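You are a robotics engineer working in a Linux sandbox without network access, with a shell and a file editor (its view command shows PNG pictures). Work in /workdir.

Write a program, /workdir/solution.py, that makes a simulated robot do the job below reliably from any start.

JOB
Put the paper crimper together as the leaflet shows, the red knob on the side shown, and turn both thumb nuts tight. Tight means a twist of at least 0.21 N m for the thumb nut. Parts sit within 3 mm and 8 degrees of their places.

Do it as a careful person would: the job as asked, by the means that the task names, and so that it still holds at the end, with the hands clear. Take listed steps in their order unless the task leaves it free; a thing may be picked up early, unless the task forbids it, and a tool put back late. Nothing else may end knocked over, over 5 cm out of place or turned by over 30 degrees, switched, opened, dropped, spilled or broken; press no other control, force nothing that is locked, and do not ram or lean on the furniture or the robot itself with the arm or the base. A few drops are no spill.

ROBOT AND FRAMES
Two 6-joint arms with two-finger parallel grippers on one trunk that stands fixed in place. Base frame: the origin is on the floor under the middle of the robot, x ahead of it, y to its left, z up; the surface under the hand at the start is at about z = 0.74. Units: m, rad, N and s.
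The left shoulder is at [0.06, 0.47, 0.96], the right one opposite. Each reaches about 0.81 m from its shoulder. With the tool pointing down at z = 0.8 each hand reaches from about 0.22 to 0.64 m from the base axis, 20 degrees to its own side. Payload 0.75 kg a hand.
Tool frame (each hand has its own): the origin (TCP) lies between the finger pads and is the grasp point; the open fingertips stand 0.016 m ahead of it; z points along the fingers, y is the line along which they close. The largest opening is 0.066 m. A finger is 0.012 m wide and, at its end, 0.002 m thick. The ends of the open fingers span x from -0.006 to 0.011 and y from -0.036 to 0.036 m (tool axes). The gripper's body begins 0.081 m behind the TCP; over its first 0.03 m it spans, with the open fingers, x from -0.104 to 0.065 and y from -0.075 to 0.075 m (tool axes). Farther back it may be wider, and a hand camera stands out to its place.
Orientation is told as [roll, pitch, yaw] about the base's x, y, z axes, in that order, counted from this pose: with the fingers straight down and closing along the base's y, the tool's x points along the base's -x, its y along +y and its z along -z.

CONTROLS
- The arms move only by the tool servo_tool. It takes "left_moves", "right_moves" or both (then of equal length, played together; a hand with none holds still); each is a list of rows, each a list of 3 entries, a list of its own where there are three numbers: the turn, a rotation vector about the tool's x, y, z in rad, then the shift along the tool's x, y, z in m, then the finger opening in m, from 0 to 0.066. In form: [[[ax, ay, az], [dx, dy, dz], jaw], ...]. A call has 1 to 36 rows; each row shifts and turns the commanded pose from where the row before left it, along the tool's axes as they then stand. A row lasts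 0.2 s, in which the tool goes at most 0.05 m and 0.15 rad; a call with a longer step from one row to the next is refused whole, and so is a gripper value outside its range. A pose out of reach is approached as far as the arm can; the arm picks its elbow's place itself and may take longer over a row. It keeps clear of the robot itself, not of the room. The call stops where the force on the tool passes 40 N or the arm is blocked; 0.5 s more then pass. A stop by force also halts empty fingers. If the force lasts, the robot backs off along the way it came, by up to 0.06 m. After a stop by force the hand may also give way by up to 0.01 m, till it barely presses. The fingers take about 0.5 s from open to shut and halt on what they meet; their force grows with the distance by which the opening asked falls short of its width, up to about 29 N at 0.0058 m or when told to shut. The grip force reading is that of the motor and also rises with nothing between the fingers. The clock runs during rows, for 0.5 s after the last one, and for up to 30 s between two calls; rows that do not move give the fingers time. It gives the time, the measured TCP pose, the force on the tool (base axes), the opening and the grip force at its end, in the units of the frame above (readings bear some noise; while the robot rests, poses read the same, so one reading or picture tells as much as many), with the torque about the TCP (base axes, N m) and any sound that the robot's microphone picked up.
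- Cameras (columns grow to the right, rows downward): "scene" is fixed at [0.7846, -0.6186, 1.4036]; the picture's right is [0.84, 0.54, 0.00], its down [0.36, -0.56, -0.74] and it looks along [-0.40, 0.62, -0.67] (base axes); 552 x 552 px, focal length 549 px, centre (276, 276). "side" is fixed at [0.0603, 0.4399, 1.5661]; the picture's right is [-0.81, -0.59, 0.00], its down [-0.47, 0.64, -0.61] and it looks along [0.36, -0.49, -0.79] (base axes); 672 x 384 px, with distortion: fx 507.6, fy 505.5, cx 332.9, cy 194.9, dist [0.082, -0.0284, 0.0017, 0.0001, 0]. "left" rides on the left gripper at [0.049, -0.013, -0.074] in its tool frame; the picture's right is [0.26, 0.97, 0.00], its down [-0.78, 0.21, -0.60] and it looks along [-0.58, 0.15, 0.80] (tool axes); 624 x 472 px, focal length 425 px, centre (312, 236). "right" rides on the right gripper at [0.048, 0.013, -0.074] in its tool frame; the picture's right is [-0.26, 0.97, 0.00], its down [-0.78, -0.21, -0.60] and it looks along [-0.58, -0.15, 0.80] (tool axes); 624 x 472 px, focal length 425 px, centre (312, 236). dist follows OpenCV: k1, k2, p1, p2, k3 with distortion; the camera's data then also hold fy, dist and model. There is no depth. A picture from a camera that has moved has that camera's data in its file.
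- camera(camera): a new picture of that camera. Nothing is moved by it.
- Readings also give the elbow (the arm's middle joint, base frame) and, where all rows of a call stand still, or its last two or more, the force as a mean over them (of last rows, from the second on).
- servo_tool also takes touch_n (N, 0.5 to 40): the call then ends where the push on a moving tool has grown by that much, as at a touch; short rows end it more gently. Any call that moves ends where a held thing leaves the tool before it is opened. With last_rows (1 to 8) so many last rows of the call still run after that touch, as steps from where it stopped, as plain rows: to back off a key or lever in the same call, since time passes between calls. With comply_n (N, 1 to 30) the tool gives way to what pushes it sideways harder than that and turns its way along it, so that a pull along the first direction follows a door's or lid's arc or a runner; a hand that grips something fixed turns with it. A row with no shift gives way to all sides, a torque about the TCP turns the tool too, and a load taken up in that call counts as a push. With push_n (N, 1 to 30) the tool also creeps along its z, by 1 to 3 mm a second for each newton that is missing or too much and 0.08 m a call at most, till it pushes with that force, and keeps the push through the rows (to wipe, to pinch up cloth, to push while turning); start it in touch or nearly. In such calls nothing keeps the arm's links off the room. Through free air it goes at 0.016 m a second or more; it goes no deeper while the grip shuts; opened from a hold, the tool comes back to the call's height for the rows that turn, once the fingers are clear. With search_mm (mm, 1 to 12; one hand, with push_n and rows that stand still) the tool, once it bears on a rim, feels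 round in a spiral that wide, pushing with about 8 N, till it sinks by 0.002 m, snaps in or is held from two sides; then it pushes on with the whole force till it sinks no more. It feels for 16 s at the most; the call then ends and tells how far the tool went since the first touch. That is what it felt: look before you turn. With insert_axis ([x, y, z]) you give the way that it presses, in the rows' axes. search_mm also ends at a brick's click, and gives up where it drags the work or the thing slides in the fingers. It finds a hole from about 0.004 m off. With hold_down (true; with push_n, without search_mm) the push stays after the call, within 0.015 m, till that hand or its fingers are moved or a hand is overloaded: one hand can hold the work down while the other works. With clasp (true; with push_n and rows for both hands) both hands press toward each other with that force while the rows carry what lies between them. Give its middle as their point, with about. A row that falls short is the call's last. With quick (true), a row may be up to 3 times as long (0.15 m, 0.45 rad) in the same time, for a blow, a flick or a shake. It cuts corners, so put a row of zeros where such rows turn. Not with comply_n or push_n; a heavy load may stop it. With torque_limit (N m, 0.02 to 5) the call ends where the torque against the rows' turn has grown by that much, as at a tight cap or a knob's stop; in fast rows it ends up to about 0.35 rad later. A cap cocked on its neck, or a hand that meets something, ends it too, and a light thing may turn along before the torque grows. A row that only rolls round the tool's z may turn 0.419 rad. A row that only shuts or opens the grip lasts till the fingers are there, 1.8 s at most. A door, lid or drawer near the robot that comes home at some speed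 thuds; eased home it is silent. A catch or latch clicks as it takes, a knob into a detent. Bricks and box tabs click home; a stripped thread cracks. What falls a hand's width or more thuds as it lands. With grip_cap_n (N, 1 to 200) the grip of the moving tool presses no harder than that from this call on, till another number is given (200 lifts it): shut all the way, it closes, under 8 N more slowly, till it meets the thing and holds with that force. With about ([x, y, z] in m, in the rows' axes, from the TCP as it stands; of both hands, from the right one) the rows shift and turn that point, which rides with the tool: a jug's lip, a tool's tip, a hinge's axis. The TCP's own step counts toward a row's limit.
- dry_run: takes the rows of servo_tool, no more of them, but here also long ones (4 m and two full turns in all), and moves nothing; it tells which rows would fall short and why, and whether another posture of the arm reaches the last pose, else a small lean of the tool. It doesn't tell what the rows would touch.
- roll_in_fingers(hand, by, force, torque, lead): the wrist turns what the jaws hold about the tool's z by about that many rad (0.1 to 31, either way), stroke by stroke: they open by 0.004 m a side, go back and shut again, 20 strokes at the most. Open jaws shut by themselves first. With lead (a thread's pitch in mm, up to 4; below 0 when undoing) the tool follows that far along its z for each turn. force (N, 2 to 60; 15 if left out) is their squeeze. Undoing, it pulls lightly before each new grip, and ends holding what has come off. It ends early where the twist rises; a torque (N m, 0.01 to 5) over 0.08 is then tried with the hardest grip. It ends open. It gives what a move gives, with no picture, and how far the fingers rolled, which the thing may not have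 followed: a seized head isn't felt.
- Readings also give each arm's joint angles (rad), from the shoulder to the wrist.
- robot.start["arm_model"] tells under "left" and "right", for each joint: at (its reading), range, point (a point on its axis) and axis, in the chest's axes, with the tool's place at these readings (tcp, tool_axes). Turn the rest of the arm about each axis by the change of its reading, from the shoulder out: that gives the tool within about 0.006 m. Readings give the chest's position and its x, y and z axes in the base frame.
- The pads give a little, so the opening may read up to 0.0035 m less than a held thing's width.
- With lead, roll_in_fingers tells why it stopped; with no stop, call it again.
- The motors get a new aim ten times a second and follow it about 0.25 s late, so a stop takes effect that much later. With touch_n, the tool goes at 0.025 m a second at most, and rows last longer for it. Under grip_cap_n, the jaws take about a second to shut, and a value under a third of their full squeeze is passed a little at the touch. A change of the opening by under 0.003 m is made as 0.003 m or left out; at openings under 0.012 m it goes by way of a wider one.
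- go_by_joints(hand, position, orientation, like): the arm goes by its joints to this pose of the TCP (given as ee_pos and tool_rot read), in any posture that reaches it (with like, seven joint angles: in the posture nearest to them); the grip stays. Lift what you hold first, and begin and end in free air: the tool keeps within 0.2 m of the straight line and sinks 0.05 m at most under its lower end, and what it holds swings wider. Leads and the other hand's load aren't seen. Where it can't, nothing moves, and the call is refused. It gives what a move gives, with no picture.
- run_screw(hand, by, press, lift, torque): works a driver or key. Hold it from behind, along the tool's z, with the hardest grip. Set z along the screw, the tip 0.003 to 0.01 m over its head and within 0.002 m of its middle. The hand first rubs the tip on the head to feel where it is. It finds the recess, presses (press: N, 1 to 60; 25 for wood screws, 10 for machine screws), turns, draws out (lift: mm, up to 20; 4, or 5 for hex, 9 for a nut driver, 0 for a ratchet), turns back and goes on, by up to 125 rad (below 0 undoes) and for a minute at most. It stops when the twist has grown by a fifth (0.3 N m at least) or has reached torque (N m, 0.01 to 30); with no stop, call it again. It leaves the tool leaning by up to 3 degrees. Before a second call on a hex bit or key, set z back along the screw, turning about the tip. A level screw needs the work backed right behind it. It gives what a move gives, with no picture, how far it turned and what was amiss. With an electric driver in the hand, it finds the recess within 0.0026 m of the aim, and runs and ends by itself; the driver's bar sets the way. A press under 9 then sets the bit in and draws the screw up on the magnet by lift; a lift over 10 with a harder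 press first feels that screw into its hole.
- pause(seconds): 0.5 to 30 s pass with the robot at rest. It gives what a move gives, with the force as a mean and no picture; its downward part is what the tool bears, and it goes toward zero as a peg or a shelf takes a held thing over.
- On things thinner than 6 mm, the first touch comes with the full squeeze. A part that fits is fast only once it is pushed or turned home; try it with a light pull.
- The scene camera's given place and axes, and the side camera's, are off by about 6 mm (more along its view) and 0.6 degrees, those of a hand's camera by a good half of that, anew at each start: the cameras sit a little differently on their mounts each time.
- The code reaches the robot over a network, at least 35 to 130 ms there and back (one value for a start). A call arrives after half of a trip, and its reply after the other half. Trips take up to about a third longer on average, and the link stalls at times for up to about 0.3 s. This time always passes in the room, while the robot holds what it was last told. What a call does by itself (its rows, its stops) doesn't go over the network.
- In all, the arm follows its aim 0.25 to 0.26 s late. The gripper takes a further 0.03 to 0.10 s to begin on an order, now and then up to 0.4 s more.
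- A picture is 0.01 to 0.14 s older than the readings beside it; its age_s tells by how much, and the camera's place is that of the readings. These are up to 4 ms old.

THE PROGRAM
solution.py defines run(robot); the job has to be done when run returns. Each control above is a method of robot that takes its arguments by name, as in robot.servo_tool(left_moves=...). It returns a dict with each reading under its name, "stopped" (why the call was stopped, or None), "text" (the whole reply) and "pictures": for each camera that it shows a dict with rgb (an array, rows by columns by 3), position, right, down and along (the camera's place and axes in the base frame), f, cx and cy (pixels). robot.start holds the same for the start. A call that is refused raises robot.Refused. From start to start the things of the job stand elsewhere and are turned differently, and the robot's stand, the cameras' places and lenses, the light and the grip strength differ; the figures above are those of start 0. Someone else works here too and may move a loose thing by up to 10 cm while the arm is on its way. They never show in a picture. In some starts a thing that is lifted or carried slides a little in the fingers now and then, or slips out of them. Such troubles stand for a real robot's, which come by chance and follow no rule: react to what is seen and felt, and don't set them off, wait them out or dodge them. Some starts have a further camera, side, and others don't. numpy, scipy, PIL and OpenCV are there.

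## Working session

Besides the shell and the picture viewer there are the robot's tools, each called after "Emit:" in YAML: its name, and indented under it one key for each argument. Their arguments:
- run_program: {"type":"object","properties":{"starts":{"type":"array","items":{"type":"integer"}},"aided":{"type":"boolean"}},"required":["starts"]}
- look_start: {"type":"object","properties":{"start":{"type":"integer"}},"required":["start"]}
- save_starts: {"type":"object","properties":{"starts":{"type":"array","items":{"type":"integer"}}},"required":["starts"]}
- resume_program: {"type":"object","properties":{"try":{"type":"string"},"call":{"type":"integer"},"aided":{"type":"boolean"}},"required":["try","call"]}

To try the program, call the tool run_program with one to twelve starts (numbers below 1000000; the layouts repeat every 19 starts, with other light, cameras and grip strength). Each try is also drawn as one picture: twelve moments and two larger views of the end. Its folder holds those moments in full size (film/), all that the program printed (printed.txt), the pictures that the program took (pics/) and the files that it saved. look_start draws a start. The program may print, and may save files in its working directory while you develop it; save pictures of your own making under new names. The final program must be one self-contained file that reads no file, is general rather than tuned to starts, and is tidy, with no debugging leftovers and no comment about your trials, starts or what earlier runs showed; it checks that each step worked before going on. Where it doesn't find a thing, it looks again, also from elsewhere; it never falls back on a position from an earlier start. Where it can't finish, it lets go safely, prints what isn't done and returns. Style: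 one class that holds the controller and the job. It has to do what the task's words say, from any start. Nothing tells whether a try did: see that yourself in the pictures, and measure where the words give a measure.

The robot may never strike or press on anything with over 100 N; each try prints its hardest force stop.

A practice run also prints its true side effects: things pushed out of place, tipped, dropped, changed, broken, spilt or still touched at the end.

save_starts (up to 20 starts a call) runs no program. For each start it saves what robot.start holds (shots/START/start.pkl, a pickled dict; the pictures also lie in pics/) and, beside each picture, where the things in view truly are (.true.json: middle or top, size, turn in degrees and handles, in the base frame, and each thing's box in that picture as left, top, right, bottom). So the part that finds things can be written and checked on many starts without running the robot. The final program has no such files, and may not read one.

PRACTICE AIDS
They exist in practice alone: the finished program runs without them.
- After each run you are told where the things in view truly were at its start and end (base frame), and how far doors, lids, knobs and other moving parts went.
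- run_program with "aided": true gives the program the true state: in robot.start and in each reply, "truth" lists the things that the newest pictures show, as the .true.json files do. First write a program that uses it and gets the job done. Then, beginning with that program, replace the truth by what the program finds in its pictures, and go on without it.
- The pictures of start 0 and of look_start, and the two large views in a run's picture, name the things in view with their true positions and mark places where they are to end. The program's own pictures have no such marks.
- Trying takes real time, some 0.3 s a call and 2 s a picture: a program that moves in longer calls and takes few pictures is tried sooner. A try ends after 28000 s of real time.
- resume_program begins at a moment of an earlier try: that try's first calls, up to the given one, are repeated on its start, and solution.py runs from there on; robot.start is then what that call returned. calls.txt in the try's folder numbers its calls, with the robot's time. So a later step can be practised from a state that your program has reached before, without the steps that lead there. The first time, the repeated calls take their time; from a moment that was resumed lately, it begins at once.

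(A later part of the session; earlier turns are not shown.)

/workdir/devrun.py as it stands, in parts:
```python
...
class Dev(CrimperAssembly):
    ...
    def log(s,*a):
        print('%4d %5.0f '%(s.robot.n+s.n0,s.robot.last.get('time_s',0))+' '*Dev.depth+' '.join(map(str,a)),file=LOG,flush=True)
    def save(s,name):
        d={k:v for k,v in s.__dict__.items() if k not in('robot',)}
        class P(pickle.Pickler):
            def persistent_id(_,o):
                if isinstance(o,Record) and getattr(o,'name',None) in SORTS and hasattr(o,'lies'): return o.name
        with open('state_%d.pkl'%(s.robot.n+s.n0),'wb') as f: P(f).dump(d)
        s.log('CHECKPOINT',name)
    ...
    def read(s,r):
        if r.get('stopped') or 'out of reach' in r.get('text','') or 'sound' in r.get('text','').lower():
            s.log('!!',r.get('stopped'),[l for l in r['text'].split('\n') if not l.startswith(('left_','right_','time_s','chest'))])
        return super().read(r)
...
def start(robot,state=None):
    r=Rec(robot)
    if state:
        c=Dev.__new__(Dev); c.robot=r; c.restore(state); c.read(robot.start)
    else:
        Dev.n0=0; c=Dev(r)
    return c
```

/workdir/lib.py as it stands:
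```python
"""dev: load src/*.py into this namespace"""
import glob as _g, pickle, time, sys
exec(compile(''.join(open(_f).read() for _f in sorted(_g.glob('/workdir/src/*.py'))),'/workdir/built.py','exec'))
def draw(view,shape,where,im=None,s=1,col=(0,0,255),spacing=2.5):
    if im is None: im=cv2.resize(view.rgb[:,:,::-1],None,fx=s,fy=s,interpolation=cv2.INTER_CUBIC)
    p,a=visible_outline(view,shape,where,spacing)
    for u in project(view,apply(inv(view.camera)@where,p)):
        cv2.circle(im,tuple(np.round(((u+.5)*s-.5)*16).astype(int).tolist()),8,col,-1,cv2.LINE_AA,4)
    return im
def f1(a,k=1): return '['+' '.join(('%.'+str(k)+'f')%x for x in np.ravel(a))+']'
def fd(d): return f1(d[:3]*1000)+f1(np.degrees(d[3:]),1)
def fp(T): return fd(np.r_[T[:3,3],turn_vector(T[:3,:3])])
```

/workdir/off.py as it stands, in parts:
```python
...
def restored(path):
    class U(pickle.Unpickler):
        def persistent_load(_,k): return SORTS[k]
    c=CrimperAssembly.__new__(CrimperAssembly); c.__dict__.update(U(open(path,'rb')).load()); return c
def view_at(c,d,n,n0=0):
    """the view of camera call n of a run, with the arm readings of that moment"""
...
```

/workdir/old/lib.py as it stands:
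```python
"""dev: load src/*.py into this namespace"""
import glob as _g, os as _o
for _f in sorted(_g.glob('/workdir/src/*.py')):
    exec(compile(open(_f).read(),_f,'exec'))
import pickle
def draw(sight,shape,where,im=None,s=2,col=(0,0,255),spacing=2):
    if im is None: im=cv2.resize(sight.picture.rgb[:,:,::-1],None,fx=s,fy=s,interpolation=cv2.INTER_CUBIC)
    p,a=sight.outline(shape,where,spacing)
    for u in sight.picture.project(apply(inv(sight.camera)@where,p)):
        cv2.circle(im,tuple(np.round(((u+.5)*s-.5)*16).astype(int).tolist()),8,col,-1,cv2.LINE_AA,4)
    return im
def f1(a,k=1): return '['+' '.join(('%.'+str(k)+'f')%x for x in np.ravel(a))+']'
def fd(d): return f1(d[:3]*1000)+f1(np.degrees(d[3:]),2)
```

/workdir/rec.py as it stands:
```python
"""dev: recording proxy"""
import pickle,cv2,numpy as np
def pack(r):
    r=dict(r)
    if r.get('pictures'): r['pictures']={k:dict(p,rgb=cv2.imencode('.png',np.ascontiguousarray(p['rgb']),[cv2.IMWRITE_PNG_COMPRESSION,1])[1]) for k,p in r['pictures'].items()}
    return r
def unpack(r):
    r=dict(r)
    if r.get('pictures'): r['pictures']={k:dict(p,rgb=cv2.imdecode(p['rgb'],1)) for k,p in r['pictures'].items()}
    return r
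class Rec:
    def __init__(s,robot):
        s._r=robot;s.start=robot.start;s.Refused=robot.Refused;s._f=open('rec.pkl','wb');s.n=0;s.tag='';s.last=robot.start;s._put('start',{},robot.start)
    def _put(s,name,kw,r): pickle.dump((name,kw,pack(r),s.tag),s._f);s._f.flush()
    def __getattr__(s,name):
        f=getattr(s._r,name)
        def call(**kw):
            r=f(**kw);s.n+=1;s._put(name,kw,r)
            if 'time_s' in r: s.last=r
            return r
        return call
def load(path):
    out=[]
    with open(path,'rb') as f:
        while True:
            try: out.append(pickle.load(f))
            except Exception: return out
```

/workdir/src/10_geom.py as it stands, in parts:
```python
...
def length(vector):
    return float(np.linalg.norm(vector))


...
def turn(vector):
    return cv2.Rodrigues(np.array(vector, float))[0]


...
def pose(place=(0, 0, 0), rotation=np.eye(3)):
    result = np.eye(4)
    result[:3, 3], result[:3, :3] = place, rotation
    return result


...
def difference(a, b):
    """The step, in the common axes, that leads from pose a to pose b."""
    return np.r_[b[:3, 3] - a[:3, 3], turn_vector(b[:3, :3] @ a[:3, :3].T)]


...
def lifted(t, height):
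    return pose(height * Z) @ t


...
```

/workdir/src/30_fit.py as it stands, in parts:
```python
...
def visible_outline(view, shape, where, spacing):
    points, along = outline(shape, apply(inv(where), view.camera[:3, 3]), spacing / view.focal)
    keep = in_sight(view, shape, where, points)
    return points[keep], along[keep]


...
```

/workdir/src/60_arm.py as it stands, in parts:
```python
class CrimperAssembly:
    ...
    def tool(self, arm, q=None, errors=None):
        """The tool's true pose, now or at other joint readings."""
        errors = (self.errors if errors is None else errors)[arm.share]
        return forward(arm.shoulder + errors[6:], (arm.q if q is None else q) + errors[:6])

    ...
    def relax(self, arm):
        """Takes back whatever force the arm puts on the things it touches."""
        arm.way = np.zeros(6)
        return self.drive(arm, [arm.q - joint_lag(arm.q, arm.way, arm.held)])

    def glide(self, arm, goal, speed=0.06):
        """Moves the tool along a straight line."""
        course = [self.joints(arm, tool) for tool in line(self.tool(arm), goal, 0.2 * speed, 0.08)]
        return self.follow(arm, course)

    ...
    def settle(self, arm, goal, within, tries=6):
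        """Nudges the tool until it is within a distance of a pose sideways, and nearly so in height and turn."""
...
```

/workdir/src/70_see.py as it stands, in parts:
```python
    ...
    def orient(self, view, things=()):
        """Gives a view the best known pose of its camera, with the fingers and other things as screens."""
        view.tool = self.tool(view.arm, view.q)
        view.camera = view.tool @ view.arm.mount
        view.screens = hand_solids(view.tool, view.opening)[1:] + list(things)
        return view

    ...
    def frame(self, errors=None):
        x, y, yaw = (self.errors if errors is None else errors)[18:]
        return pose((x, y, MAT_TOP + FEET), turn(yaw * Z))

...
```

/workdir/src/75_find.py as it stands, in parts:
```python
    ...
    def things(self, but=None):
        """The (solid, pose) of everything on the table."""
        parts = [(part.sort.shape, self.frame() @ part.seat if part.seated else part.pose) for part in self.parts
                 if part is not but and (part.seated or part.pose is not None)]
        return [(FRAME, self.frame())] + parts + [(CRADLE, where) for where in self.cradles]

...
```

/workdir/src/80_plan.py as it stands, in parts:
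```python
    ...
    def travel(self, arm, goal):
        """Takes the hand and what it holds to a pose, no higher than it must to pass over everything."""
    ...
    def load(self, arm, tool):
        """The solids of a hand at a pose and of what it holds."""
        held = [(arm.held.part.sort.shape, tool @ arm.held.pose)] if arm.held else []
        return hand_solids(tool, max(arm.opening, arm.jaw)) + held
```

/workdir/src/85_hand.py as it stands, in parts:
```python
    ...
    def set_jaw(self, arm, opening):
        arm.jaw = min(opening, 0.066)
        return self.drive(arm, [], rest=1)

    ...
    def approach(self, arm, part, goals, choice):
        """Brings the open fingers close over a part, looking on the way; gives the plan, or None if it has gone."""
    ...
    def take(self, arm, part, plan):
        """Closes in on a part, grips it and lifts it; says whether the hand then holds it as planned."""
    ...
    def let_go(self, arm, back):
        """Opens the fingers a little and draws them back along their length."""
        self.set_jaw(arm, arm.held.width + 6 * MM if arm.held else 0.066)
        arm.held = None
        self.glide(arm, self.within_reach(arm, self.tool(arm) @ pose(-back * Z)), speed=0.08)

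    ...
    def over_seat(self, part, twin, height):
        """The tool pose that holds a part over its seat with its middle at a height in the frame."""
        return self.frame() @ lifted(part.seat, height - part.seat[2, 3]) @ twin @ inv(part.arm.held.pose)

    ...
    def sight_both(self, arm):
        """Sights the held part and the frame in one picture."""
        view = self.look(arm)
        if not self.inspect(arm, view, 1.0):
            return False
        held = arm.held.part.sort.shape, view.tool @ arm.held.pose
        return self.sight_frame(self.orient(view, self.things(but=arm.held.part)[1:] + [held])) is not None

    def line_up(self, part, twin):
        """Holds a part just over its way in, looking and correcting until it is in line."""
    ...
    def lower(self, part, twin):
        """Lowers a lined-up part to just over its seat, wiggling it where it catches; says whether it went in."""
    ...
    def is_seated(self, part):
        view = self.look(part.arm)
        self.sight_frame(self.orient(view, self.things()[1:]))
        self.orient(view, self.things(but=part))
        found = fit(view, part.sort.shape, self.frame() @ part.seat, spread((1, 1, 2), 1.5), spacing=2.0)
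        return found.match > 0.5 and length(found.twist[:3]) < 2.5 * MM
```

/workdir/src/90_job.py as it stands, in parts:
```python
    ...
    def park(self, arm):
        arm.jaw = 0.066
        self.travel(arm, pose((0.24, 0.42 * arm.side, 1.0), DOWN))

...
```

View /workdir/v/a.png

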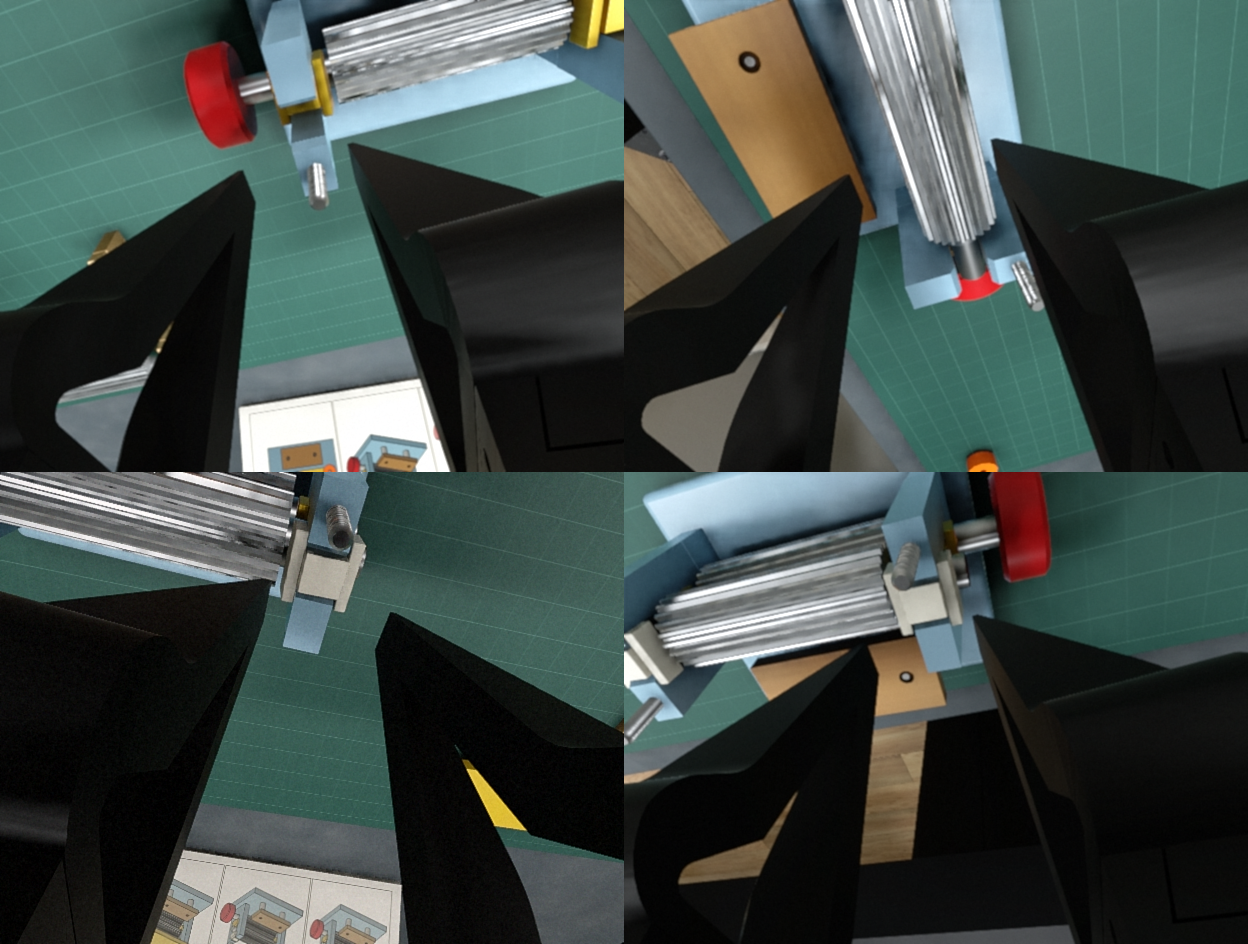

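Emit:
resume_program:
  try: "021_start6"
  call: 213

```text
start 6: the program ran to its end; ended at 340 s after 11 calls; force stops 0; side effects: crimper bridge is still touched; picture: runs/022_start6/film.png
truly, at the start (base frame, m): roller with red knob middle [0.519, -0.3, 0.777], turned -90.0 degrees; plain roller middle [0.604, -0.285, 0.777], turned -90.0 degrees; brass spacer block middle [0.332, -0.039, 0.758], turned -100.0 degrees; nylon pressure block middle [0.334, -0.118, 0.757], turned 180.0 degrees; brass spacer block middle [0.363, -0.282, 0.758], turned -43.0 degrees; nylon pressure block middle [0.349, 0.13, 0.757], turned -60.0 degrees; crimper bridge middle [0.6, 0.235, 0.761], turned -90.0 degrees; feed plate middle [0.505, 0.285, 0.762], turned -90.0 degrees; thumb nut middle [0.353, 0.347, 0.756], turned -125.0 degrees; thumb nut middle [0.385, -0.382, 0.756], turned -8.0 degrees; crimper frame middle [0.518, -0.025, 0.808], turned -90.0 degrees; crimper project board middle [0.5, -0.025, 0.759], turned -90.0 degrees
truly, at the end (base frame, m): roller with red knob middle [0.437, -0.035, 0.791], turned -92.0 degrees; plain roller middle [0.437, -0.02, 0.823], turned -92.0 degrees; brass spacer block middle [0.439, 0.038, 0.806], turned -92.0 degrees; nylon pressure block middle [0.435, -0.078, 0.838], turned -92.0 degrees; nylon pressure block middle [0.439, 0.038, 0.837], turned -92.0 degrees; crimper bridge middle [0.435, -0.018, 0.881], turned -92.0 degrees; feed plate middle [0.383, -0.019, 0.797], turned -92.0 degrees; thumb nut middle [0.353, 0.347, 0.756], turned -125.0 degrees; thumb nut middle [0.385, -0.382, 0.756], turned -8.0 degrees; crimper frame middle [0.419, -0.02, 0.808], turned -92.0 degrees; crimper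 project board middle [0.5, -0.025, 0.759], turned -90.0 degrees; crimper leaflet middle [0.837, -0.023, 0.873], turned -93.0 degrees
```

```bash
cd /workdir && ./lg 6 . | grep -v -e set_jaw -e '>take' -e 'approach'
```

```text
/workdir/runs/022_start6
 214   324 travel r [240 -420 1000] -> True [-2.6 1.9 0.2][0.1 -0.1 -0.2]
 214   324  plan l bridge.l   -> plan c0.10 lean 10>10 at [597 241 761] 
 215   328  travel l [596 257 831] -> True [0.9 -1.1 -1.9][-0.2 0.1 0.0]
 216   328  relocate bridge.l  -> True [595.2 240.8 761.2][0.3 -0.2 0.9]
 216   328  plan l bridge.l   -> plan c0.10 lean 10>10 at [595 241 761] 
 217   330  glide l [595 251 798] -> True [0.7 -0.9 -1.8][-0.2 -0.0 -0.2]
 218   330  relocate bridge.l  -> True [595.2 240.7 760.8][0.3 0.5 -179.0]
 219   332  glide l [595 246 772] -> True [-0.4 -0.6 -1.0][-0.2 0.1 -0.2]
 219   332  settle l [595 246 772] 0.0012 -> True [-0.4 -0.6 -1.0][-0.2 0.1 -0.2]
 221   335  glide l [596 246 808] -> True [0.4 -0.6 1.3][-0.3 -0.2 0.3]
 222   335  inspect l  2.5000 -> True [3.7 0.0 12.8][122.2 122.0 10.3]
 222   335 take l bridge.l plan c0.10 lean 10>10 at [595 241 761] -> True 
 223   340 travel l [436 -11 895] -> True [1.4 -1.6 3.8][-0.1 -0.1 0.0]
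 224   340  inspect l  1.0000 -> True [3.5 0.1 12.9][122.1 122.0 10.3]
 224   340  sight_frame  -> None 
 224   340 line_up bridge.l [0 0 0] -> False 
```

```bash
cd /workdir && cat > t.py <<'EOF'
from off import *
d='runs/022_start6'; c=restored('runs/021_start6/state_213.pkl'); v=view_at(c,d,224,213); p=c.parts[7]
R=load(d+'/rec.pkl')
H=pose(np.array([3.5,.1,12.9])*MM,turn(np.array([122.1,122.0,10.3])*DEG))
im=draw(v,BRIDGE.shape,v.tool@H,col=(255,0,0))
c.orient(v,c.things(but=p)[1:]+[(BRIDGE.shape,v.tool@H)])
draw(v,FRAME,c.frame(),im)
cv2.imwrite('v/a.png',np.hstack([im,v.rgb[:,:,::-1]]))
EOF
./py t.py
```

```text
(no output)
```

View /workdir/v/a.png

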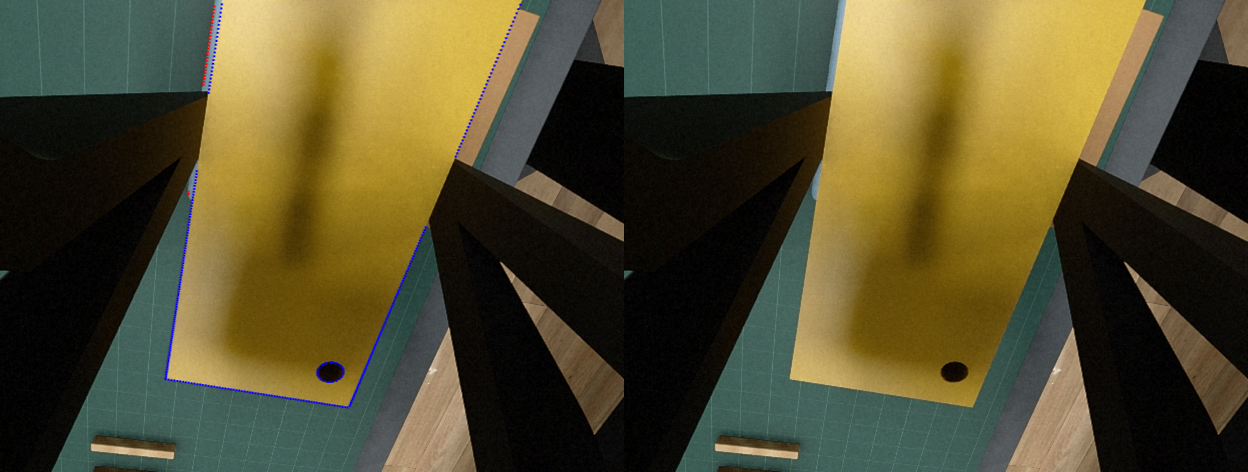

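```bash
cd /workdir && cat > solution.py <<'EOF'
import sys; sys.path.insert(0,'/workdir')
from devrun import *
def run(robot):
    c=start(robot,'/workdir/runs/021_start6/state_213.pkl')
    c.park(c.cur)
    p=c.parts[7]; a=p.arm
    pl=c.approach(a,p,[lifted(c.frame()@p.seat,p.sort.drop)],p.sort.grips)
    if not pl or not c.take(a,p,pl): return
    twin=pl.twin
    c.travel(a,pose(-.055*X)@c.over_seat(p,twin,p.entry+.012))
    c.sight_both(a)
    c.glide(a,c.over_seat(p,twin,p.entry+.005))
    c.settle(a,c.over_seat(p,twin,p.entry+.003),.8*MM,tries=3)
    c.save('lined')
    if not c.lower(p,twin): return
    c.let_go(a,max(.04,.125-p.seat[2,3])); p.seated=True
    c.is_seated(p); c.save('seated')
    p=c.parts[8]
    pl=c.approach(a,p,[lifted(c.frame()@p.seat,p.sort.drop)],p.sort.grips)
    if not pl or not c.take(a,p,pl): return
    twin=pl.twin
    c.travel(a,c.over_seat(p,twin,p.entry+.012))
    c.line_up(p,twin)
    c.save('lined')
EOF
```

```text
(no output)
```

Emit:
resume_program:
  try: "021_start6"
  call: 213

```text
start 6: the program ran to its end; ended at 363 s after 30 calls; force stops 0; side effects: crimper nut is still touched; picture: runs/023_start6/film.png
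truly, at the start (base frame, m): roller with red knob middle [0.519, -0.3, 0.777], turned -90.0 degrees; plain roller middle [0.604, -0.285, 0.777], turned -90.0 degrees; brass spacer block middle [0.332, -0.039, 0.758], turned -100.0 degrees; nylon pressure block middle [0.334, -0.118, 0.757], turned 180.0 degrees; brass spacer block middle [0.363, -0.282, 0.758], turned -43.0 degrees; nylon pressure block middle [0.349, 0.13, 0.757], turned -60.0 degrees; crimper bridge middle [0.6, 0.235, 0.761], turned -90.0 degrees; feed plate middle [0.505, 0.285, 0.762], turned -90.0 degrees; thumb nut middle [0.353, 0.347, 0.756], turned -125.0 degrees; thumb nut middle [0.385, -0.382, 0.756], turned -8.0 degrees; crimper frame middle [0.518, -0.025, 0.808], turned -90.0 degrees; crimper project board middle [0.5, -0.025, 0.759], turned -90.0 degrees
truly, at the end (base frame, m): roller with red knob middle [0.437, -0.035, 0.791], turned -92.0 degrees; plain roller middle [0.437, -0.02, 0.823], turned -92.0 degrees; brass spacer block middle [0.439, 0.038, 0.806], turned -92.0 degrees; nylon pressure block middle [0.435, -0.078, 0.837], turned -92.0 degrees; nylon pressure block middle [0.439, 0.038, 0.837], turned -92.0 degrees; crimper bridge middle [0.436, -0.02, 0.85], turned -92.0 degrees; feed plate middle [0.383, -0.019, 0.797], turned -92.0 degrees; thumb nut middle [0.423, 0.039, 0.888], turned -137.0 degrees; thumb nut middle [0.385, -0.382, 0.756], turned -8.0 degrees; crimper frame middle [0.419, -0.02, 0.808], turned -92.0 degrees; crimper project board middle [0.5, -0.025, 0.759], turned -90.0 degrees; crimper leaflet middle [0.837, -0.023, 0.873], turned -93.0 degrees
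```

```bash
cd /workdir && ./lg 6 'take l bridge.*True' | grep -v -e '>take' -e 'approach'
```

```text
/workdir/runs/023_start6
 222   334 take l bridge.l plan c0.10 lean 10>10 at [595 241 761] -> True 
 223   339 travel l [381 -12 896] -> True [1.7 -1.9 4.3][-0.4 -0.2 0.1]
 224   339 inspect l  1.0000 -> True [2.5 -0.0 12.8][122.0 122.1 9.8]
 224   339 sight_frame  -> None 
 225   341 glide l [436 -12 889] -> True [-0.7 -2.9 3.2][-0.5 -0.2 0.0]
 227   342 settle l [436 -12 887] 0.0008 -> True [-0.6 0.1 0.6][-0.1 0.0 -0.0]
 227   342 CHECKPOINT lined
 228   344  glide l [436 -12 873] -> True [0.4 -0.5 1.3][-0.4 -0.2 0.0]
 229   345  glide l [436 -12 861] -> True [0.6 -1.0 -0.7][-0.1 -0.1 -0.1]
 229   345 lower bridge.l [0 0 0] -> True 
 230   346  set_jaw l 0.0580 -> True 58.5
 231   347  glide l [433 -3 902] -> True [-1.9 -1.5 -8.0][0.5 0.7 -0.2]
 231   347 let_go l 0.0400 -> None 
 232   347  sight_frame  -> m0.86 n122 [0.4 0.2 0.4][0.0 -0.0 0.0] 
 232   347 is_seated bridge.l -> True 
 232   347 CHECKPOINT seated
 232   347  plan l thumb.l   -> plan c-0.00 lean 0>0 at [347 350 756] 
 233   352  travel l [347 350 830] -> True [-2.0 -2.0 -0.4][0.0 -0.0 -0.2]
 234   352  relocate thumb.l  -> True [346.0 350.5 756.4][0.4 0.2 10.7]
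 234   352  plan l thumb.l   -> plan c-0.00 lean 0>0 at [346 351 756] 
 235   354  glide l [346 350 786] -> True [-0.6 -2.2 0.1][-0.0 -0.0 0.0]
 236   354  relocate thumb.l  -> True [345.6 350.5 756.1][0.5 -0.0 101.4]
 237   355  glide l [346 350 770] -> True [-0.6 -1.2 -0.2][-0.1 -0.0 -0.1]
 238   356  settle l [346 350 770] 0.0012 -> True [0.5 -0.2 1.0][-0.2 -0.1 -0.1]
 239   357  set_jaw l 0 -> True 26.9
 240   358  glide l [345 351 803] -> True [1.0 -0.1 1.1][0.1 -0.2 0.3]
 241   358  inspect l  2.5000 -> True [0.3 0.1 12.0][0.6 179.8 -0.2]
 241   358 take l thumb.l plan c-0.00 lean 0>0 at [346 351 756] -> True 
 242   363 travel l [420 42 898] -> True [-0.4 -1.5 -0.5][0.2 -0.0 -0.1]
 243   363  inspect l  1.0000 -> True [0.2 0.2 12.3][-0.7 -179.7 0.0]
 243   363  sight_frame  -> None 
 243   363 line_up thumb.l [0 0 0] -> False 
 243   363 CHECKPOINT lined
```

```bash
cd /workdir && cat > t.py <<'EOF'
from off import *
d='runs/023_start6'; ims=[]
for st,n in ((227,224),(243,243),(232,232)):
    c=restored(d+'/state_%d.pkl'%st); v=view_at(c,d,n,213); a=v.arm
    held=[(a.held.part.sort.shape,v.tool@a.held.pose)] if a.held else []
    c.orient(v,c.things(but=a.held and a.held.part)[1:]+held)
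    ims.append(draw(v,FRAME,c.frame()))
    print(len(visible_outline(v,FRAME,c.frame(),3)[0]))
cv2.imwrite('v/a.png',np.hstack(ims))
EOF
./py t.py
```

```text
57
34
110
```

View /workdir/v/a.png

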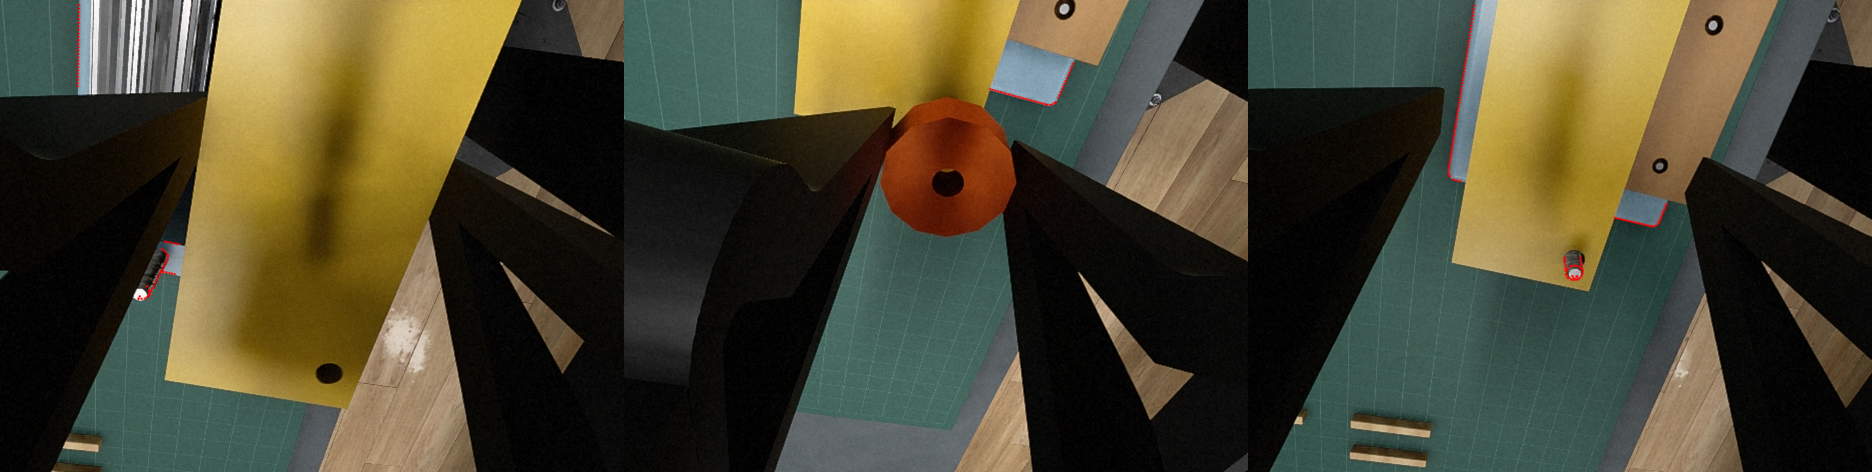

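```bash
cd /workdir
cat > solution.py <<'EOF'
import sys; sys.path.insert(0,'/workdir')
from devrun import *
def run(robot):
    c=start(robot,'/workdir/runs/023_start6/state_243.pkl')
    p=c.parts[8]; a=p.arm; R=c.robot
    now=inv(c.frame()@p.seat)@c.tool(a)@a.held.pose
    twin=max(p.sort.twins,key=lambda t:np.trace(t[:3,:3].T@now[:3,:3]))
    def show(tag,r=None):
        c.log(tag,fp(inv(c.frame())@c.tool(a)@a.held.pose@inv(twin)), f1((a.q-a.aim)*1000,0),'q5 %.2f'%a.q[5])
        if r: c.log(r['stopped'],[l for l in r['text'].split('\n') if not l.startswith(('left_j','left_e','left_t','right_','time_s','chest'))])
        t=R.camera(camera='left').get('truth',[])
        c.log([x for x in t if 'nut' in x['name']])
    c.glide(a,c.over_seat(p,twin,p.entry+.004))
    c.settle(a,c.over_seat(p,twin,p.entry+.003),.7*MM,tries=3)
    c.glide(a,c.over_seat(p,twin,p.entry-.008),speed=.02); show('down')
    c.save('on')
    r=c.read(R.roll_in_fingers(hand='left',by=12,lead=1.0,torque=.3)); show('roll',r)
    r=c.read(R.roll_in_fingers(hand='left',by=30,lead=1.0,torque=.3)); show('roll',r)
EOF
```

```text
(no output)
```

Emit:
resume_program:
  try: "023_start6"
  call: 243
  aided: true

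```text
start 6: the program ran to its end; ended at 423 s after 10 calls; force stops 0; side effects: crimper nut is still touched; picture: runs/024_start6/film.png
truly, at the start (base frame, m): roller with red knob middle [0.519, -0.3, 0.777], turned -90.0 degrees; plain roller middle [0.604, -0.285, 0.777], turned -90.0 degrees; brass spacer block middle [0.332, -0.039, 0.758], turned -100.0 degrees; nylon pressure block middle [0.334, -0.118, 0.757], turned 180.0 degrees; brass spacer block middle [0.363, -0.282, 0.758], turned -43.0 degrees; nylon pressure block middle [0.349, 0.13, 0.757], turned -60.0 degrees; crimper bridge middle [0.6, 0.235, 0.761], turned -90.0 degrees; feed plate middle [0.505, 0.285, 0.762], turned -90.0 degrees; thumb nut middle [0.353, 0.347, 0.756], turned -125.0 degrees; thumb nut middle [0.385, -0.382, 0.756], turned -8.0 degrees; crimper frame middle [0.518, -0.025, 0.808], turned -90.0 degrees; crimper project board middle [0.5, -0.025, 0.759], turned -90.0 degrees
truly, at the end (base frame, m): roller with red knob middle [0.437, -0.035, 0.791], turned -92.0 degrees; plain roller middle [0.437, -0.02, 0.823], turned -92.0 degrees; brass spacer block middle [0.439, 0.038, 0.806], turned -92.0 degrees; nylon pressure block middle [0.435, -0.078, 0.837], turned -92.0 degrees; nylon pressure block middle [0.439, 0.038, 0.837], turned -92.0 degrees; crimper bridge middle [0.436, -0.02, 0.85], turned -92.0 degrees; feed plate middle [0.383, -0.019, 0.797], turned -92.0 degrees; thumb nut middle [0.422, 0.038, 0.866], turned -65.0 degrees; thumb nut middle [0.385, -0.382, 0.756], turned -8.0 degrees; crimper frame middle [0.419, -0.02, 0.808], turned -92.0 degrees; crimper project board middle [0.5, -0.025, 0.759], turned -90.0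 degrees; crimper leaflet middle [0.837, -0.023, 0.873], turned -93.0 degrees
```

```bash
cd /workdir && W=700 ./lg 6 . 
```

```text
/workdir/runs/024_start6
 244   364 glide l [420 42 891] -> True [-0.3 -2.4 -1.5][-0.0 0.0 -0.3]
 247   366 settle l [420 42 890] 0.0007 -> False [1.5 -1.1 2.0][-0.8 -0.5 0.0]
 248   368 glide l [420 42 879] -> True [0.5 -0.2 0.3][-0.4 -0.1 -0.0]
 248   368 down [-17.5 58.2 116.2][0.4 0.1 0.0] [2 16 -7 5 12 -3] q5 -2.41
 249   368 [{'name': 'thumb nut', 'centre': [0.422, 0.038, 0.868], 'size': [0.028, 0.028, 0.015], 'yaw': -137.0, 'tilt': 0, 'foot_top_z': [0.861, 0.876]}]
 249   368 CHECKPOINT on
 250   421 !! the grip shut on nothing ['fingers rolled: 5.061', 'strokes: 2', 'stopped: the grip shut on nothing']
 250   421 roll [-15.6 56.9 126.0][-0.1 -0.8 163.6] [3 14 -36 4 36 3426] q5 1.02
 250   421 the grip shut on nothing ['left_wrist_force: [1.4, -0.6, 0.2]', 'left_mean force: [1.5, -1.56, 0.61]', 'left_wrist_torque: [0.07, 0.08, -0.01]', 'left_opening: 0.0', 'left_grasp_force: 1.2', 'fingers rolled: 5.061', 'strokes: 2', 'stopped: the grip shut on nothing']
 251   421 [{'name': 'thumb nut', 'centre': [0.422, 0.038, 0.866], 'size': [0.028, 0.028, 0.015], 'yaw': -65.0, 'tilt': 0, 'foot_top_z': [0.859, 0.874]}]
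 252   423 !! the jaws are shut, and hold nothing ['fingers rolled: 0.0', 'strokes: 0', 'stopped: the jaws are shut, and hold nothing']
 252   423 roll [-15.5 57.0 126.0][-0.1 -0.8 163.6] [3 14 -37 4 37 3427] q5 1.02
 252   423 the jaws are shut, and hold nothing ['left_wrist_force: [1.5, -0.7, 0.8]', 'left_mean force: [0.68, -1.05, 0.92]', 'left_wrist_torque: [0.03, 0.11, 0.0]', 'left_opening: 0.0', 'left_grasp_force: 0.9', 'fingers rolled: 0.0', 'strokes: 0', 'stopped: the jaws are shut, and hold nothing']
 253   423 [{'name': 'thumb nut', 'centre': [0.422, 0.038, 0.866], 'size': [0.028, 0.028, 0.015], 'yaw': -65.0, 'tilt': 0, 'foot_top_z': [0.859, 0.874]}]
```

```bash
cd /workdir && cat > solution.py <<'EOF'
import sys; sys.path.insert(0,'/workdir')
from devrun import *
def run(robot):
    c=start(robot,'/workdir/runs/024_start6/state_249.pkl')
    p=c.parts[8]; a=p.arm; R=c.robot
    def show(tag,r):
        c.log(tag,f1((inv(c.frame())@c.tool(a))[:3,3]*1000), f1((a.q-a.aim)*1000,0),'q5 %.2f'%a.q[5],'jaw %.1f'%(a.opening*1000),'T',r['left_wrist_torque'],r['stopped'])
    def roll(by,step=.4,**o):
        n=int(abs(by)/step)+1
        r=c.read(R.servo_tool(left_moves=[[[0,0,by/n],[0,0,0],a.jaw]]*n,**o)); a.aim[5]+=by
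        return r
    for k in range(9):
        r=roll(2.6-a.aim[5],.3,torque_limit=.15); show('turn',r)
        t=R.camera(camera='left').get('truth',[])
        c.log([(x['centre'],x['yaw'],x['tilt']) for x in t if 'nut' in x['name']][:1])
        if r['stopped']: c.save('stop'); c.log(r['text']); break
        c.set_jaw(a,.037)
        r=roll(-10*np.pi/6); 
        c.set_jaw(a,0); show('grip',R.last)
EOF
```

```text
(no output)
```

Emit:
resume_program:
  try: "024_start6"
  call: 249
  aided: true

```text
start 6: the program ran to its end; ended at 417 s after 27 calls; force stops 0; side effects: crimper nut is still touched; picture: runs/025_start6/film.png
truly, at the start (base frame, m): roller with red knob middle [0.519, -0.3, 0.777], turned -90.0 degrees; plain roller middle [0.604, -0.285, 0.777], turned -90.0 degrees; brass spacer block middle [0.332, -0.039, 0.758], turned -100.0 degrees; nylon pressure block middle [0.334, -0.118, 0.757], turned 180.0 degrees; brass spacer block middle [0.363, -0.282, 0.758], turned -43.0 degrees; nylon pressure block middle [0.349, 0.13, 0.757], turned -60.0 degrees; crimper bridge middle [0.6, 0.235, 0.761], turned -90.0 degrees; feed plate middle [0.505, 0.285, 0.762], turned -90.0 degrees; thumb nut middle [0.353, 0.347, 0.756], turned -125.0 degrees; thumb nut middle [0.385, -0.382, 0.756], turned -8.0 degrees; crimper frame middle [0.518, -0.025, 0.808], turned -90.0 degrees; crimper project board middle [0.5, -0.025, 0.759], turned -90.0 degrees
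truly, at the end (base frame, m): roller with red knob middle [0.427, -0.019, 0.791], turned -110.0 degrees; plain roller middle [0.433, -0.005, 0.823], turned -110.0 degrees; brass spacer block middle [0.452, 0.049, 0.806], turned -110.0 degrees; nylon pressure block middle [0.452, 0.049, 0.836], turned -110.0 degrees; crimper bridge middle [0.432, -0.005, 0.85], turned -109.0 degrees; feed plate middle [0.382, 0.013, 0.797], turned -110.0 degrees; thumb nut middle [0.436, 0.055, 0.865], turned 50.0 degrees; thumb nut middle [0.385, -0.382, 0.756], turned -8.0 degrees; crimper frame middle [0.416, 0.001, 0.808], turned -110.0 degrees; crimper project board middle [0.5, -0.025, 0.759], turned -90.0 degrees; crimper leaflet middle [0.837, -0.023, 0.873], turned -93.0 degrees
```

```bash
cd /workdir && W=200 ./lg 6 . | grep -v -e set_jaw -e ^right -e ^chest
```

```text
/workdir/runs/025_start6
 250   372 turn [-17.7 58.2 126.4] [4 12 6 -1 -2 -12] q5 2.59 jaw 26.9 T [0.02, 0.0, 0.04] None
 251   372 [([0.422, 0.038, 0.866], -63.0, 0)]
 254   377 grip [-18.1 59.8 122.1] [4 12 20 0 -12 4] q5 -2.63 jaw 25.4 T [0.13, 0.04, -0.02] None
 255   381 turn [-20.1 59.8 121.2] [2 17 15 1 -0 -11] q5 2.59 jaw 25.0 T [-0.09, -0.08, 0.07] None
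 256   381 [([0.42, 0.039, 0.865], 2.0, 0)]
 259   386 grip [-18.8 59.0 122.4] [3 18 10 1 -1 5] q5 -2.63 jaw 26.5 T [-0.12, -0.19, 0.01] None
 260   391 turn [-18.2 59.2 121.7] [3 19 9 2 -3 -10] q5 2.59 jaw 26.1 T [0.03, -0.25, 0.05] None
 261   391 [([0.42, 0.039, 0.865], 61.0, 0)]
 264   396 grip [-19.3 60.0 119.8] [4 20 15 -1 -3 7] q5 -2.63 jaw 26.5 T [-0.17, -0.32, 0.0] None
 265   400 turn [-19.5 59.6 119.4] [2 21 13 1 -3 -9] q5 2.59 jaw 26.5 T [0.18, -0.02, 0.04] None
 266   400 [([0.42, 0.04, 0.864], 124.0, 0)]
 269   406 grip [-32.6 48.1 120.6] [-21 20 10 -21 -1 5] q5 -2.63 jaw 0.0 T [0.15, 0.14, 0.03] None
 270   410 turn [-29.2 49.6 123.8] [-17 15 9 -15 -2 -2] q5 2.60 jaw 0.0 T [0.05, 0.12, -0.02] None
 271   410 [([0.422, 0.045, 0.864], -42.0, 0)]
 274   416 grip [-7.9 64.9 127.8] [20 7 12 13 -14 12] q5 -2.62 jaw 22.2 T [0.09, -0.04, -0.11] None
 275   417 !! stopped in row 5 (left hand): the torque grew by the amount asked; the commanded pose is now the measured one ["left joints allow a turn about the tool's z of: [4.712, -1.222]", 'stopped
 275   417 turn [-12.5 64.7 127.2] [15 6 14 8 -2 -4313] q5 -1.71 jaw 17.9 T [0.31, 0.16, -0.18] stopped in row 5 (left hand): the torque grew by the amount asked; the commanded pose is now the measure
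 276   417 [([0.436, 0.055, 0.865], 50.0, 0)]
 276   417 CHECKPOINT stop
 276   417 time_s: 417.1
left_ee_pos: [0.425, 0.0377, 0.8783]
left_tool_rot: [-0.04, -0.019, 0.831]
left_wrist_force: [4.9, -5.2, 2.2]
left_wrist_torque: [0.31, 0.16, -0.18]
left_opening: 0.0179
left_grasp_force: 27.2
left_joint angles: [0.878, 0.827, 0.0, 0.881, -0.024, 1.396, 1.712]
left_elbow: [0.2271, 0.269, 1.119]
left joints allow a turn about the tool's z of: [4.712, -1.222]
stopped in row 5 (left hand): the torque grew by the amount asked; the commanded pose is now the measured one
```

```bash
cd /workdir && cat > solution.py <<'EOF'
import sys; sys.path.insert(0,'/workdir')
from devrun import *
def run(robot):
    c=start(robot,'/workdir/runs/024_start6/state_249.pkl')
    p=c.parts[8]; a=p.arm; R=c.robot
    def show(tag,r):
        c.log(tag,f1((inv(c.frame())@c.tool(a))[:3,3]*1000), f1((a.q-a.aim)*1000,0),'q5 %.3f'%a.q[5],'jaw %.1f'%(a.opening*1000),'T',r['left_wrist_torque'],bool(r['stopped']))
    def roll(by,step=.4,**o):
        n=int(abs(by)/step)+1
        r=c.read(R.servo_tool(left_moves=[[[0,0,by/n],[0,0,0],a.jaw]]*n,**o)); a.aim[5]+=by
        if r['stopped']: a.aim=a.q.copy()
        return r
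    def truth():
        t=R.camera(camera='left').get('truth',[])
        c.log([(x['centre'],x['yaw'],x['tilt']) for x in t if 'nut' in x['name']][:1])
    c.relax(a); total=0
    for k in range(9):
        q=a.q[5]; r=roll(2.6-a.aim[5],.3,torque_limit=.1); show('turn',r); total+=a.q[5]-q
        if r['stopped']: break
        c.set_jaw(a,.040)
        r=roll(-10*np.pi/6); show('back',r)
        goal=c.frame()@pose(p.seat[:3,3]*[1,1,0]+Z*max(.1305-total/6283,.1265),c.frame()[:3,:3].T@c.tool(a)[:3,:3])
        e=difference(c.tool(a),goal)
        if length(e[:2])>1.2*MM or abs(e[2])>1.5*MM:
            c.settle(a,goal,1*MM,tries=2); c.relax(a)
        c.set_jaw(a,0); show('grip',R.last)
    truth(); c.save('stop'); c.log(total)
    c.relax(a); show('relax',R.last)
    for k in range(14):
        r=roll(.04); show('inch',r)
        if r['left_wrist_torque'][2]>.36: break
    truth()
EOF
```

```text
(no output)
```

Emit:
resume_program:
  try: "024_start6"
  call: 249
  aided: true

```text
start 6: the program ran to its end; ended at 470 s after 68 calls; force stops 0; side effects: none; picture: runs/026_start6/film.png
truly, at the start (base frame, m): roller with red knob middle [0.519, -0.3, 0.777], turned -90.0 degrees; plain roller middle [0.604, -0.285, 0.777], turned -90.0 degrees; brass spacer block middle [0.332, -0.039, 0.758], turned -100.0 degrees; nylon pressure block middle [0.334, -0.118, 0.757], turned 180.0 degrees; brass spacer block middle [0.363, -0.282, 0.758], turned -43.0 degrees; nylon pressure block middle [0.349, 0.13, 0.757], turned -60.0 degrees; crimper bridge middle [0.6, 0.235, 0.761], turned -90.0 degrees; feed plate middle [0.505, 0.285, 0.762], turned -90.0 degrees; thumb nut middle [0.353, 0.347, 0.756], turned -125.0 degrees;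 thumb nut middle [0.385, -0.382, 0.756], turned -8.0 degrees; crimper frame middle [0.518, -0.025, 0.808], turned -90.0 degrees; crimper project board middle [0.5, -0.025, 0.759], turned -90.0 degrees
truly, at the end (base frame, m): roller with red knob middle [0.44, -0.025, 0.792], turned -96.0 degrees; plain roller middle [0.442, -0.011, 0.824], turned -96.0 degrees; brass spacer block middle [0.448, 0.047, 0.808], turned -96.0 degrees; nylon pressure block middle [0.448, 0.047, 0.839], turned -96.0 degrees; crimper bridge middle [0.441, -0.01, 0.851], turned -96.0 degrees; feed plate middle [0.388, -0.005, 0.798], turned -96.0 degrees; thumb nut middle [0.431, 0.048, 0.864], turned -110.0 degrees; thumb nut middle [0.385, -0.382, 0.756], turned -8.0 degrees; crimper frame middle [0.424, -0.009, 0.809], turned -96.0 degrees; crimper project board middle [0.5, -0.025, 0.759], turned -90.0 degrees; crimper leaflet middle [0.837, -0.023, 0.873], turned -93.0 degrees
```

```bash
cd /workdir && W=140 ./lg 6 . | grep -v -e set_jaw -e ^right -e ^chest
```

```text
/workdir/runs/026_start6
 251   372 turn [-17.7 58.3 127.2] [1 31 11 -4 -4 -10] q5 2.590 jaw 26.9 T [-0.1, -0.15, 0.05] False
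 253   377 back [-17.6 59.8 128.3] [2 29 12 1 1 17] q5 -2.619 jaw 39.8 T [-0.1, -0.1, 0.0] False
 255   378 settle l [420 42 880] 0.0010 -> False [0.3 -1.2 0.3][0.1 0.1 -0.6]
 257   380 grip [-17.5 59.7 128.1] [1 32 8 -2 0 3] q5 -2.628 jaw 25.7 T [0.07, -0.06, -0.06] False
 258   385 turn [-18.4 59.9 127.3] [0 28 18 -3 -6 -11] q5 2.589 jaw 25.0 T [-0.31, -0.15, 0.06] False
 260   390 back [-17.4 60.1 128.7] [2 29 13 -3 -3 11] q5 -2.625 jaw 40.2 T [0.02, 0.1, 0.02] False
 262   391 settle l [420 42 879] 0.0010 -> False [-0.8 -0.7 0.0][0.2 0.2 -0.3]
 264   393 grip [-16.9 59.0 127.6] [-0 32 8 -1 1 -1] q5 -2.631 jaw 26.5 T [0.08, -0.06, 0.04] False
 265   397 turn [-16.7 59.6 126.8] [1 29 18 -1 -7 -10] q5 2.590 jaw 26.1 T [-0.05, -0.15, 0.05] False
 267   402 back [-15.4 59.5 129.4] [2 30 6 -0 1 12] q5 -2.624 jaw 40.2 T [0.13, 0.11, 0.01] False
 269   403 settle l [420 42 878] 0.0010 -> False [-0.8 -0.7 -0.4][0.1 0.0 -0.1]
 271   405 grip [-17.0 58.3 128.6] [-1 29 10 -3 -2 2] q5 -2.625 jaw 26.5 T [0.16, 0.03, -0.01] False
 272   411 turn [-14.5 59.9 127.9] [4 31 8 -1 -3 -8] q5 2.592 jaw 26.1 T [0.07, -0.16, 0.01] False
 274   415 back [-15.8 60.7 126.7] [3 32 10 -1 2 14] q5 -2.622 jaw 40.2 T [-0.12, -0.19, -0.04] False
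 276   417 settle l [420 42 877] 0.0010 -> False [-0.4 -1.7 1.8][0.1 0.0 -0.2]
 278   419 grip [-16.6 61.6 123.4] [3 28 19 -1 -7 3] q5 -2.625 jaw 25.0 T [-0.03, -0.08, 0.0] False
 279   423 turn [-18.1 61.6 122.8] [-0 28 21 2 -4 -9] q5 2.591 jaw 25.0 T [0.01, -0.31, 0.02] False
 281   427 back [-16.2 60.8 124.7] [1 27 16 1 -7 17] q5 -2.619 jaw 40.2 T [0.15, 0.1, -0.02] False
 283   429 settle l [420 42 876] 0.0010 -> False [-0.3 0.3 -1.1][0.3 0.2 -0.1]
 285   430 grip [-16.7 58.8 126.1] [2 30 12 -1 -2 1] q5 -2.624 jaw 26.5 T [-0.12, -0.22, 0.03] False
 286   435 turn [-13.5 62.3 125.6] [8 30 15 4 -2 -7] q5 2.593 jaw 26.5 T [0.19, -0.01, 0.04] False
 288   439 back [-15.1 59.9 127.3] [5 29 11 -2 -1 12] q5 -2.624 jaw 40.6 T [0.12, 0.12, 0.02] False
 290   441 settle l [420 42 876] 0.0010 -> False [-0.9 -0.7 -0.7][0.1 0.0 -0.1]
 292   443 grip [-15.4 59.4 127.0] [2 31 8 -0 -1 3] q5 -2.624 jaw 25.7 T [0.26, -0.06, 0.02] False
 293   448 turn [-11.3 64.8 126.3] [11 27 17 8 -3 -10] q5 2.590 jaw 25.4 T [0.39, 0.06, 0.02] False
 295   453 back [-14.9 60.4 126.7] [4 27 15 -1 -7 16] q5 -2.620 jaw 40.6 T [0.14, 0.07, -0.03] False
 297   454 settle l [420 42 876] 0.0010 -> False [1.3 -0.8 -0.3][-0.2 -0.1 0.1]
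 299   456 grip [-15.0 59.8 127.6] [6 32 2 -1 -2 4] q5 -2.621 jaw 22.6 T [0.01, -0.13, -0.04] False
 300   458 !! stopped in row 4 (left hand): the torque grew by the amount asked; the commanded pose is now the measured one ["left joints al
 300   458 turn [-21.4 59.0 127.4] [0 0 0 0 0 0] q5 -1.781 jaw 18.7 T [0.1, 0.13, -0.06] True
 301   458 [([0.425, 0.049, 0.862], -79.0, 0)]
 301   458 CHECKPOINT stop
 301   458 37.14232064194265
 302   459 relax [-21.4 58.9 127.6] [-0 30 8 0 -1 -2] q5 -1.783 jaw 18.7 T [-0.09, -0.19, -0.06] False
 303   460 inch [-21.7 58.9 127.8] [-1 31 5 1 3 -17] q5 -1.758 jaw 18.7 T [-0.24, -0.02, 0.06] False
 304   460 inch [-21.4 59.1 127.8] [0 31 5 -0 2 -19] q5 -1.719 jaw 18.7 T [0.1, 0.08, 0.06] False
 305   461 inch [-20.9 59.7 127.9] [1 30 6 1 2 -18] q5 -1.678 jaw 18.7 T [0.11, 0.04, 0.07] False
 306   462 inch [-20.6 60.1 127.9] [2 31 6 1 3 -21] q5 -1.642 jaw 18.7 T [-0.04, -0.02, 0.12] False
 307   463 inch [-20.7 60.4 127.8] [2 29 8 1 2 -20] q5 -1.600 jaw 18.7 T [-0.09, -0.03, 0.12] False
 308   463 inch [-20.5 60.7 127.9] [3 30 6 0 5 -22] q5 -1.562 jaw 18.7 T [-0.05, 0.02, 0.12] False
 309   464 inch [-20.2 61.1 128.1] [4 29 7 1 4 -16] q5 -1.517 jaw 18.7 T [-0.02, -0.01, 0.1] False
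 310   465 inch [-20.3 61.4 128.3] [4 29 6 2 7 -19] q5 -1.480 jaw 18.7 T [-0.05, -0.03, 0.14] False
 311   466 inch [-20.5 61.6 128.5] [3 29 6 3 9 -17] q5 -1.438 jaw 18.7 T [-0.01, 0.0, 0.11] False
 312   466 inch [-20.3 61.8 128.8] [4 30 4 1 11 -24] q5 -1.404 jaw 18.7 T [0.04, 0.02, 0.11] False
 313   467 inch [-20.3 62.2 128.9] [4 30 4 3 13 -22] q5 -1.363 jaw 18.7 T [-0.04, -0.01, 0.08] False
 314   468 inch [-20.5 62.2 129.1] [4 28 6 4 11 -22] q5 -1.322 jaw 18.7 T [0.04, 0.0, 0.14] False
 315   469 inch [-20.3 62.6 129.3] [4 28 6 5 13 -23] q5 -1.283 jaw 18.7 T [0.01, -0.02, 0.08] False
 316   470 inch [-20.0 63.2 129.5] [5 27 6 5 14 -21] q5 -1.242 jaw 18.7 T [0.01, -0.02, 0.1] False
 317   470 [([0.431, 0.048, 0.864], -110.0, 1)]
```

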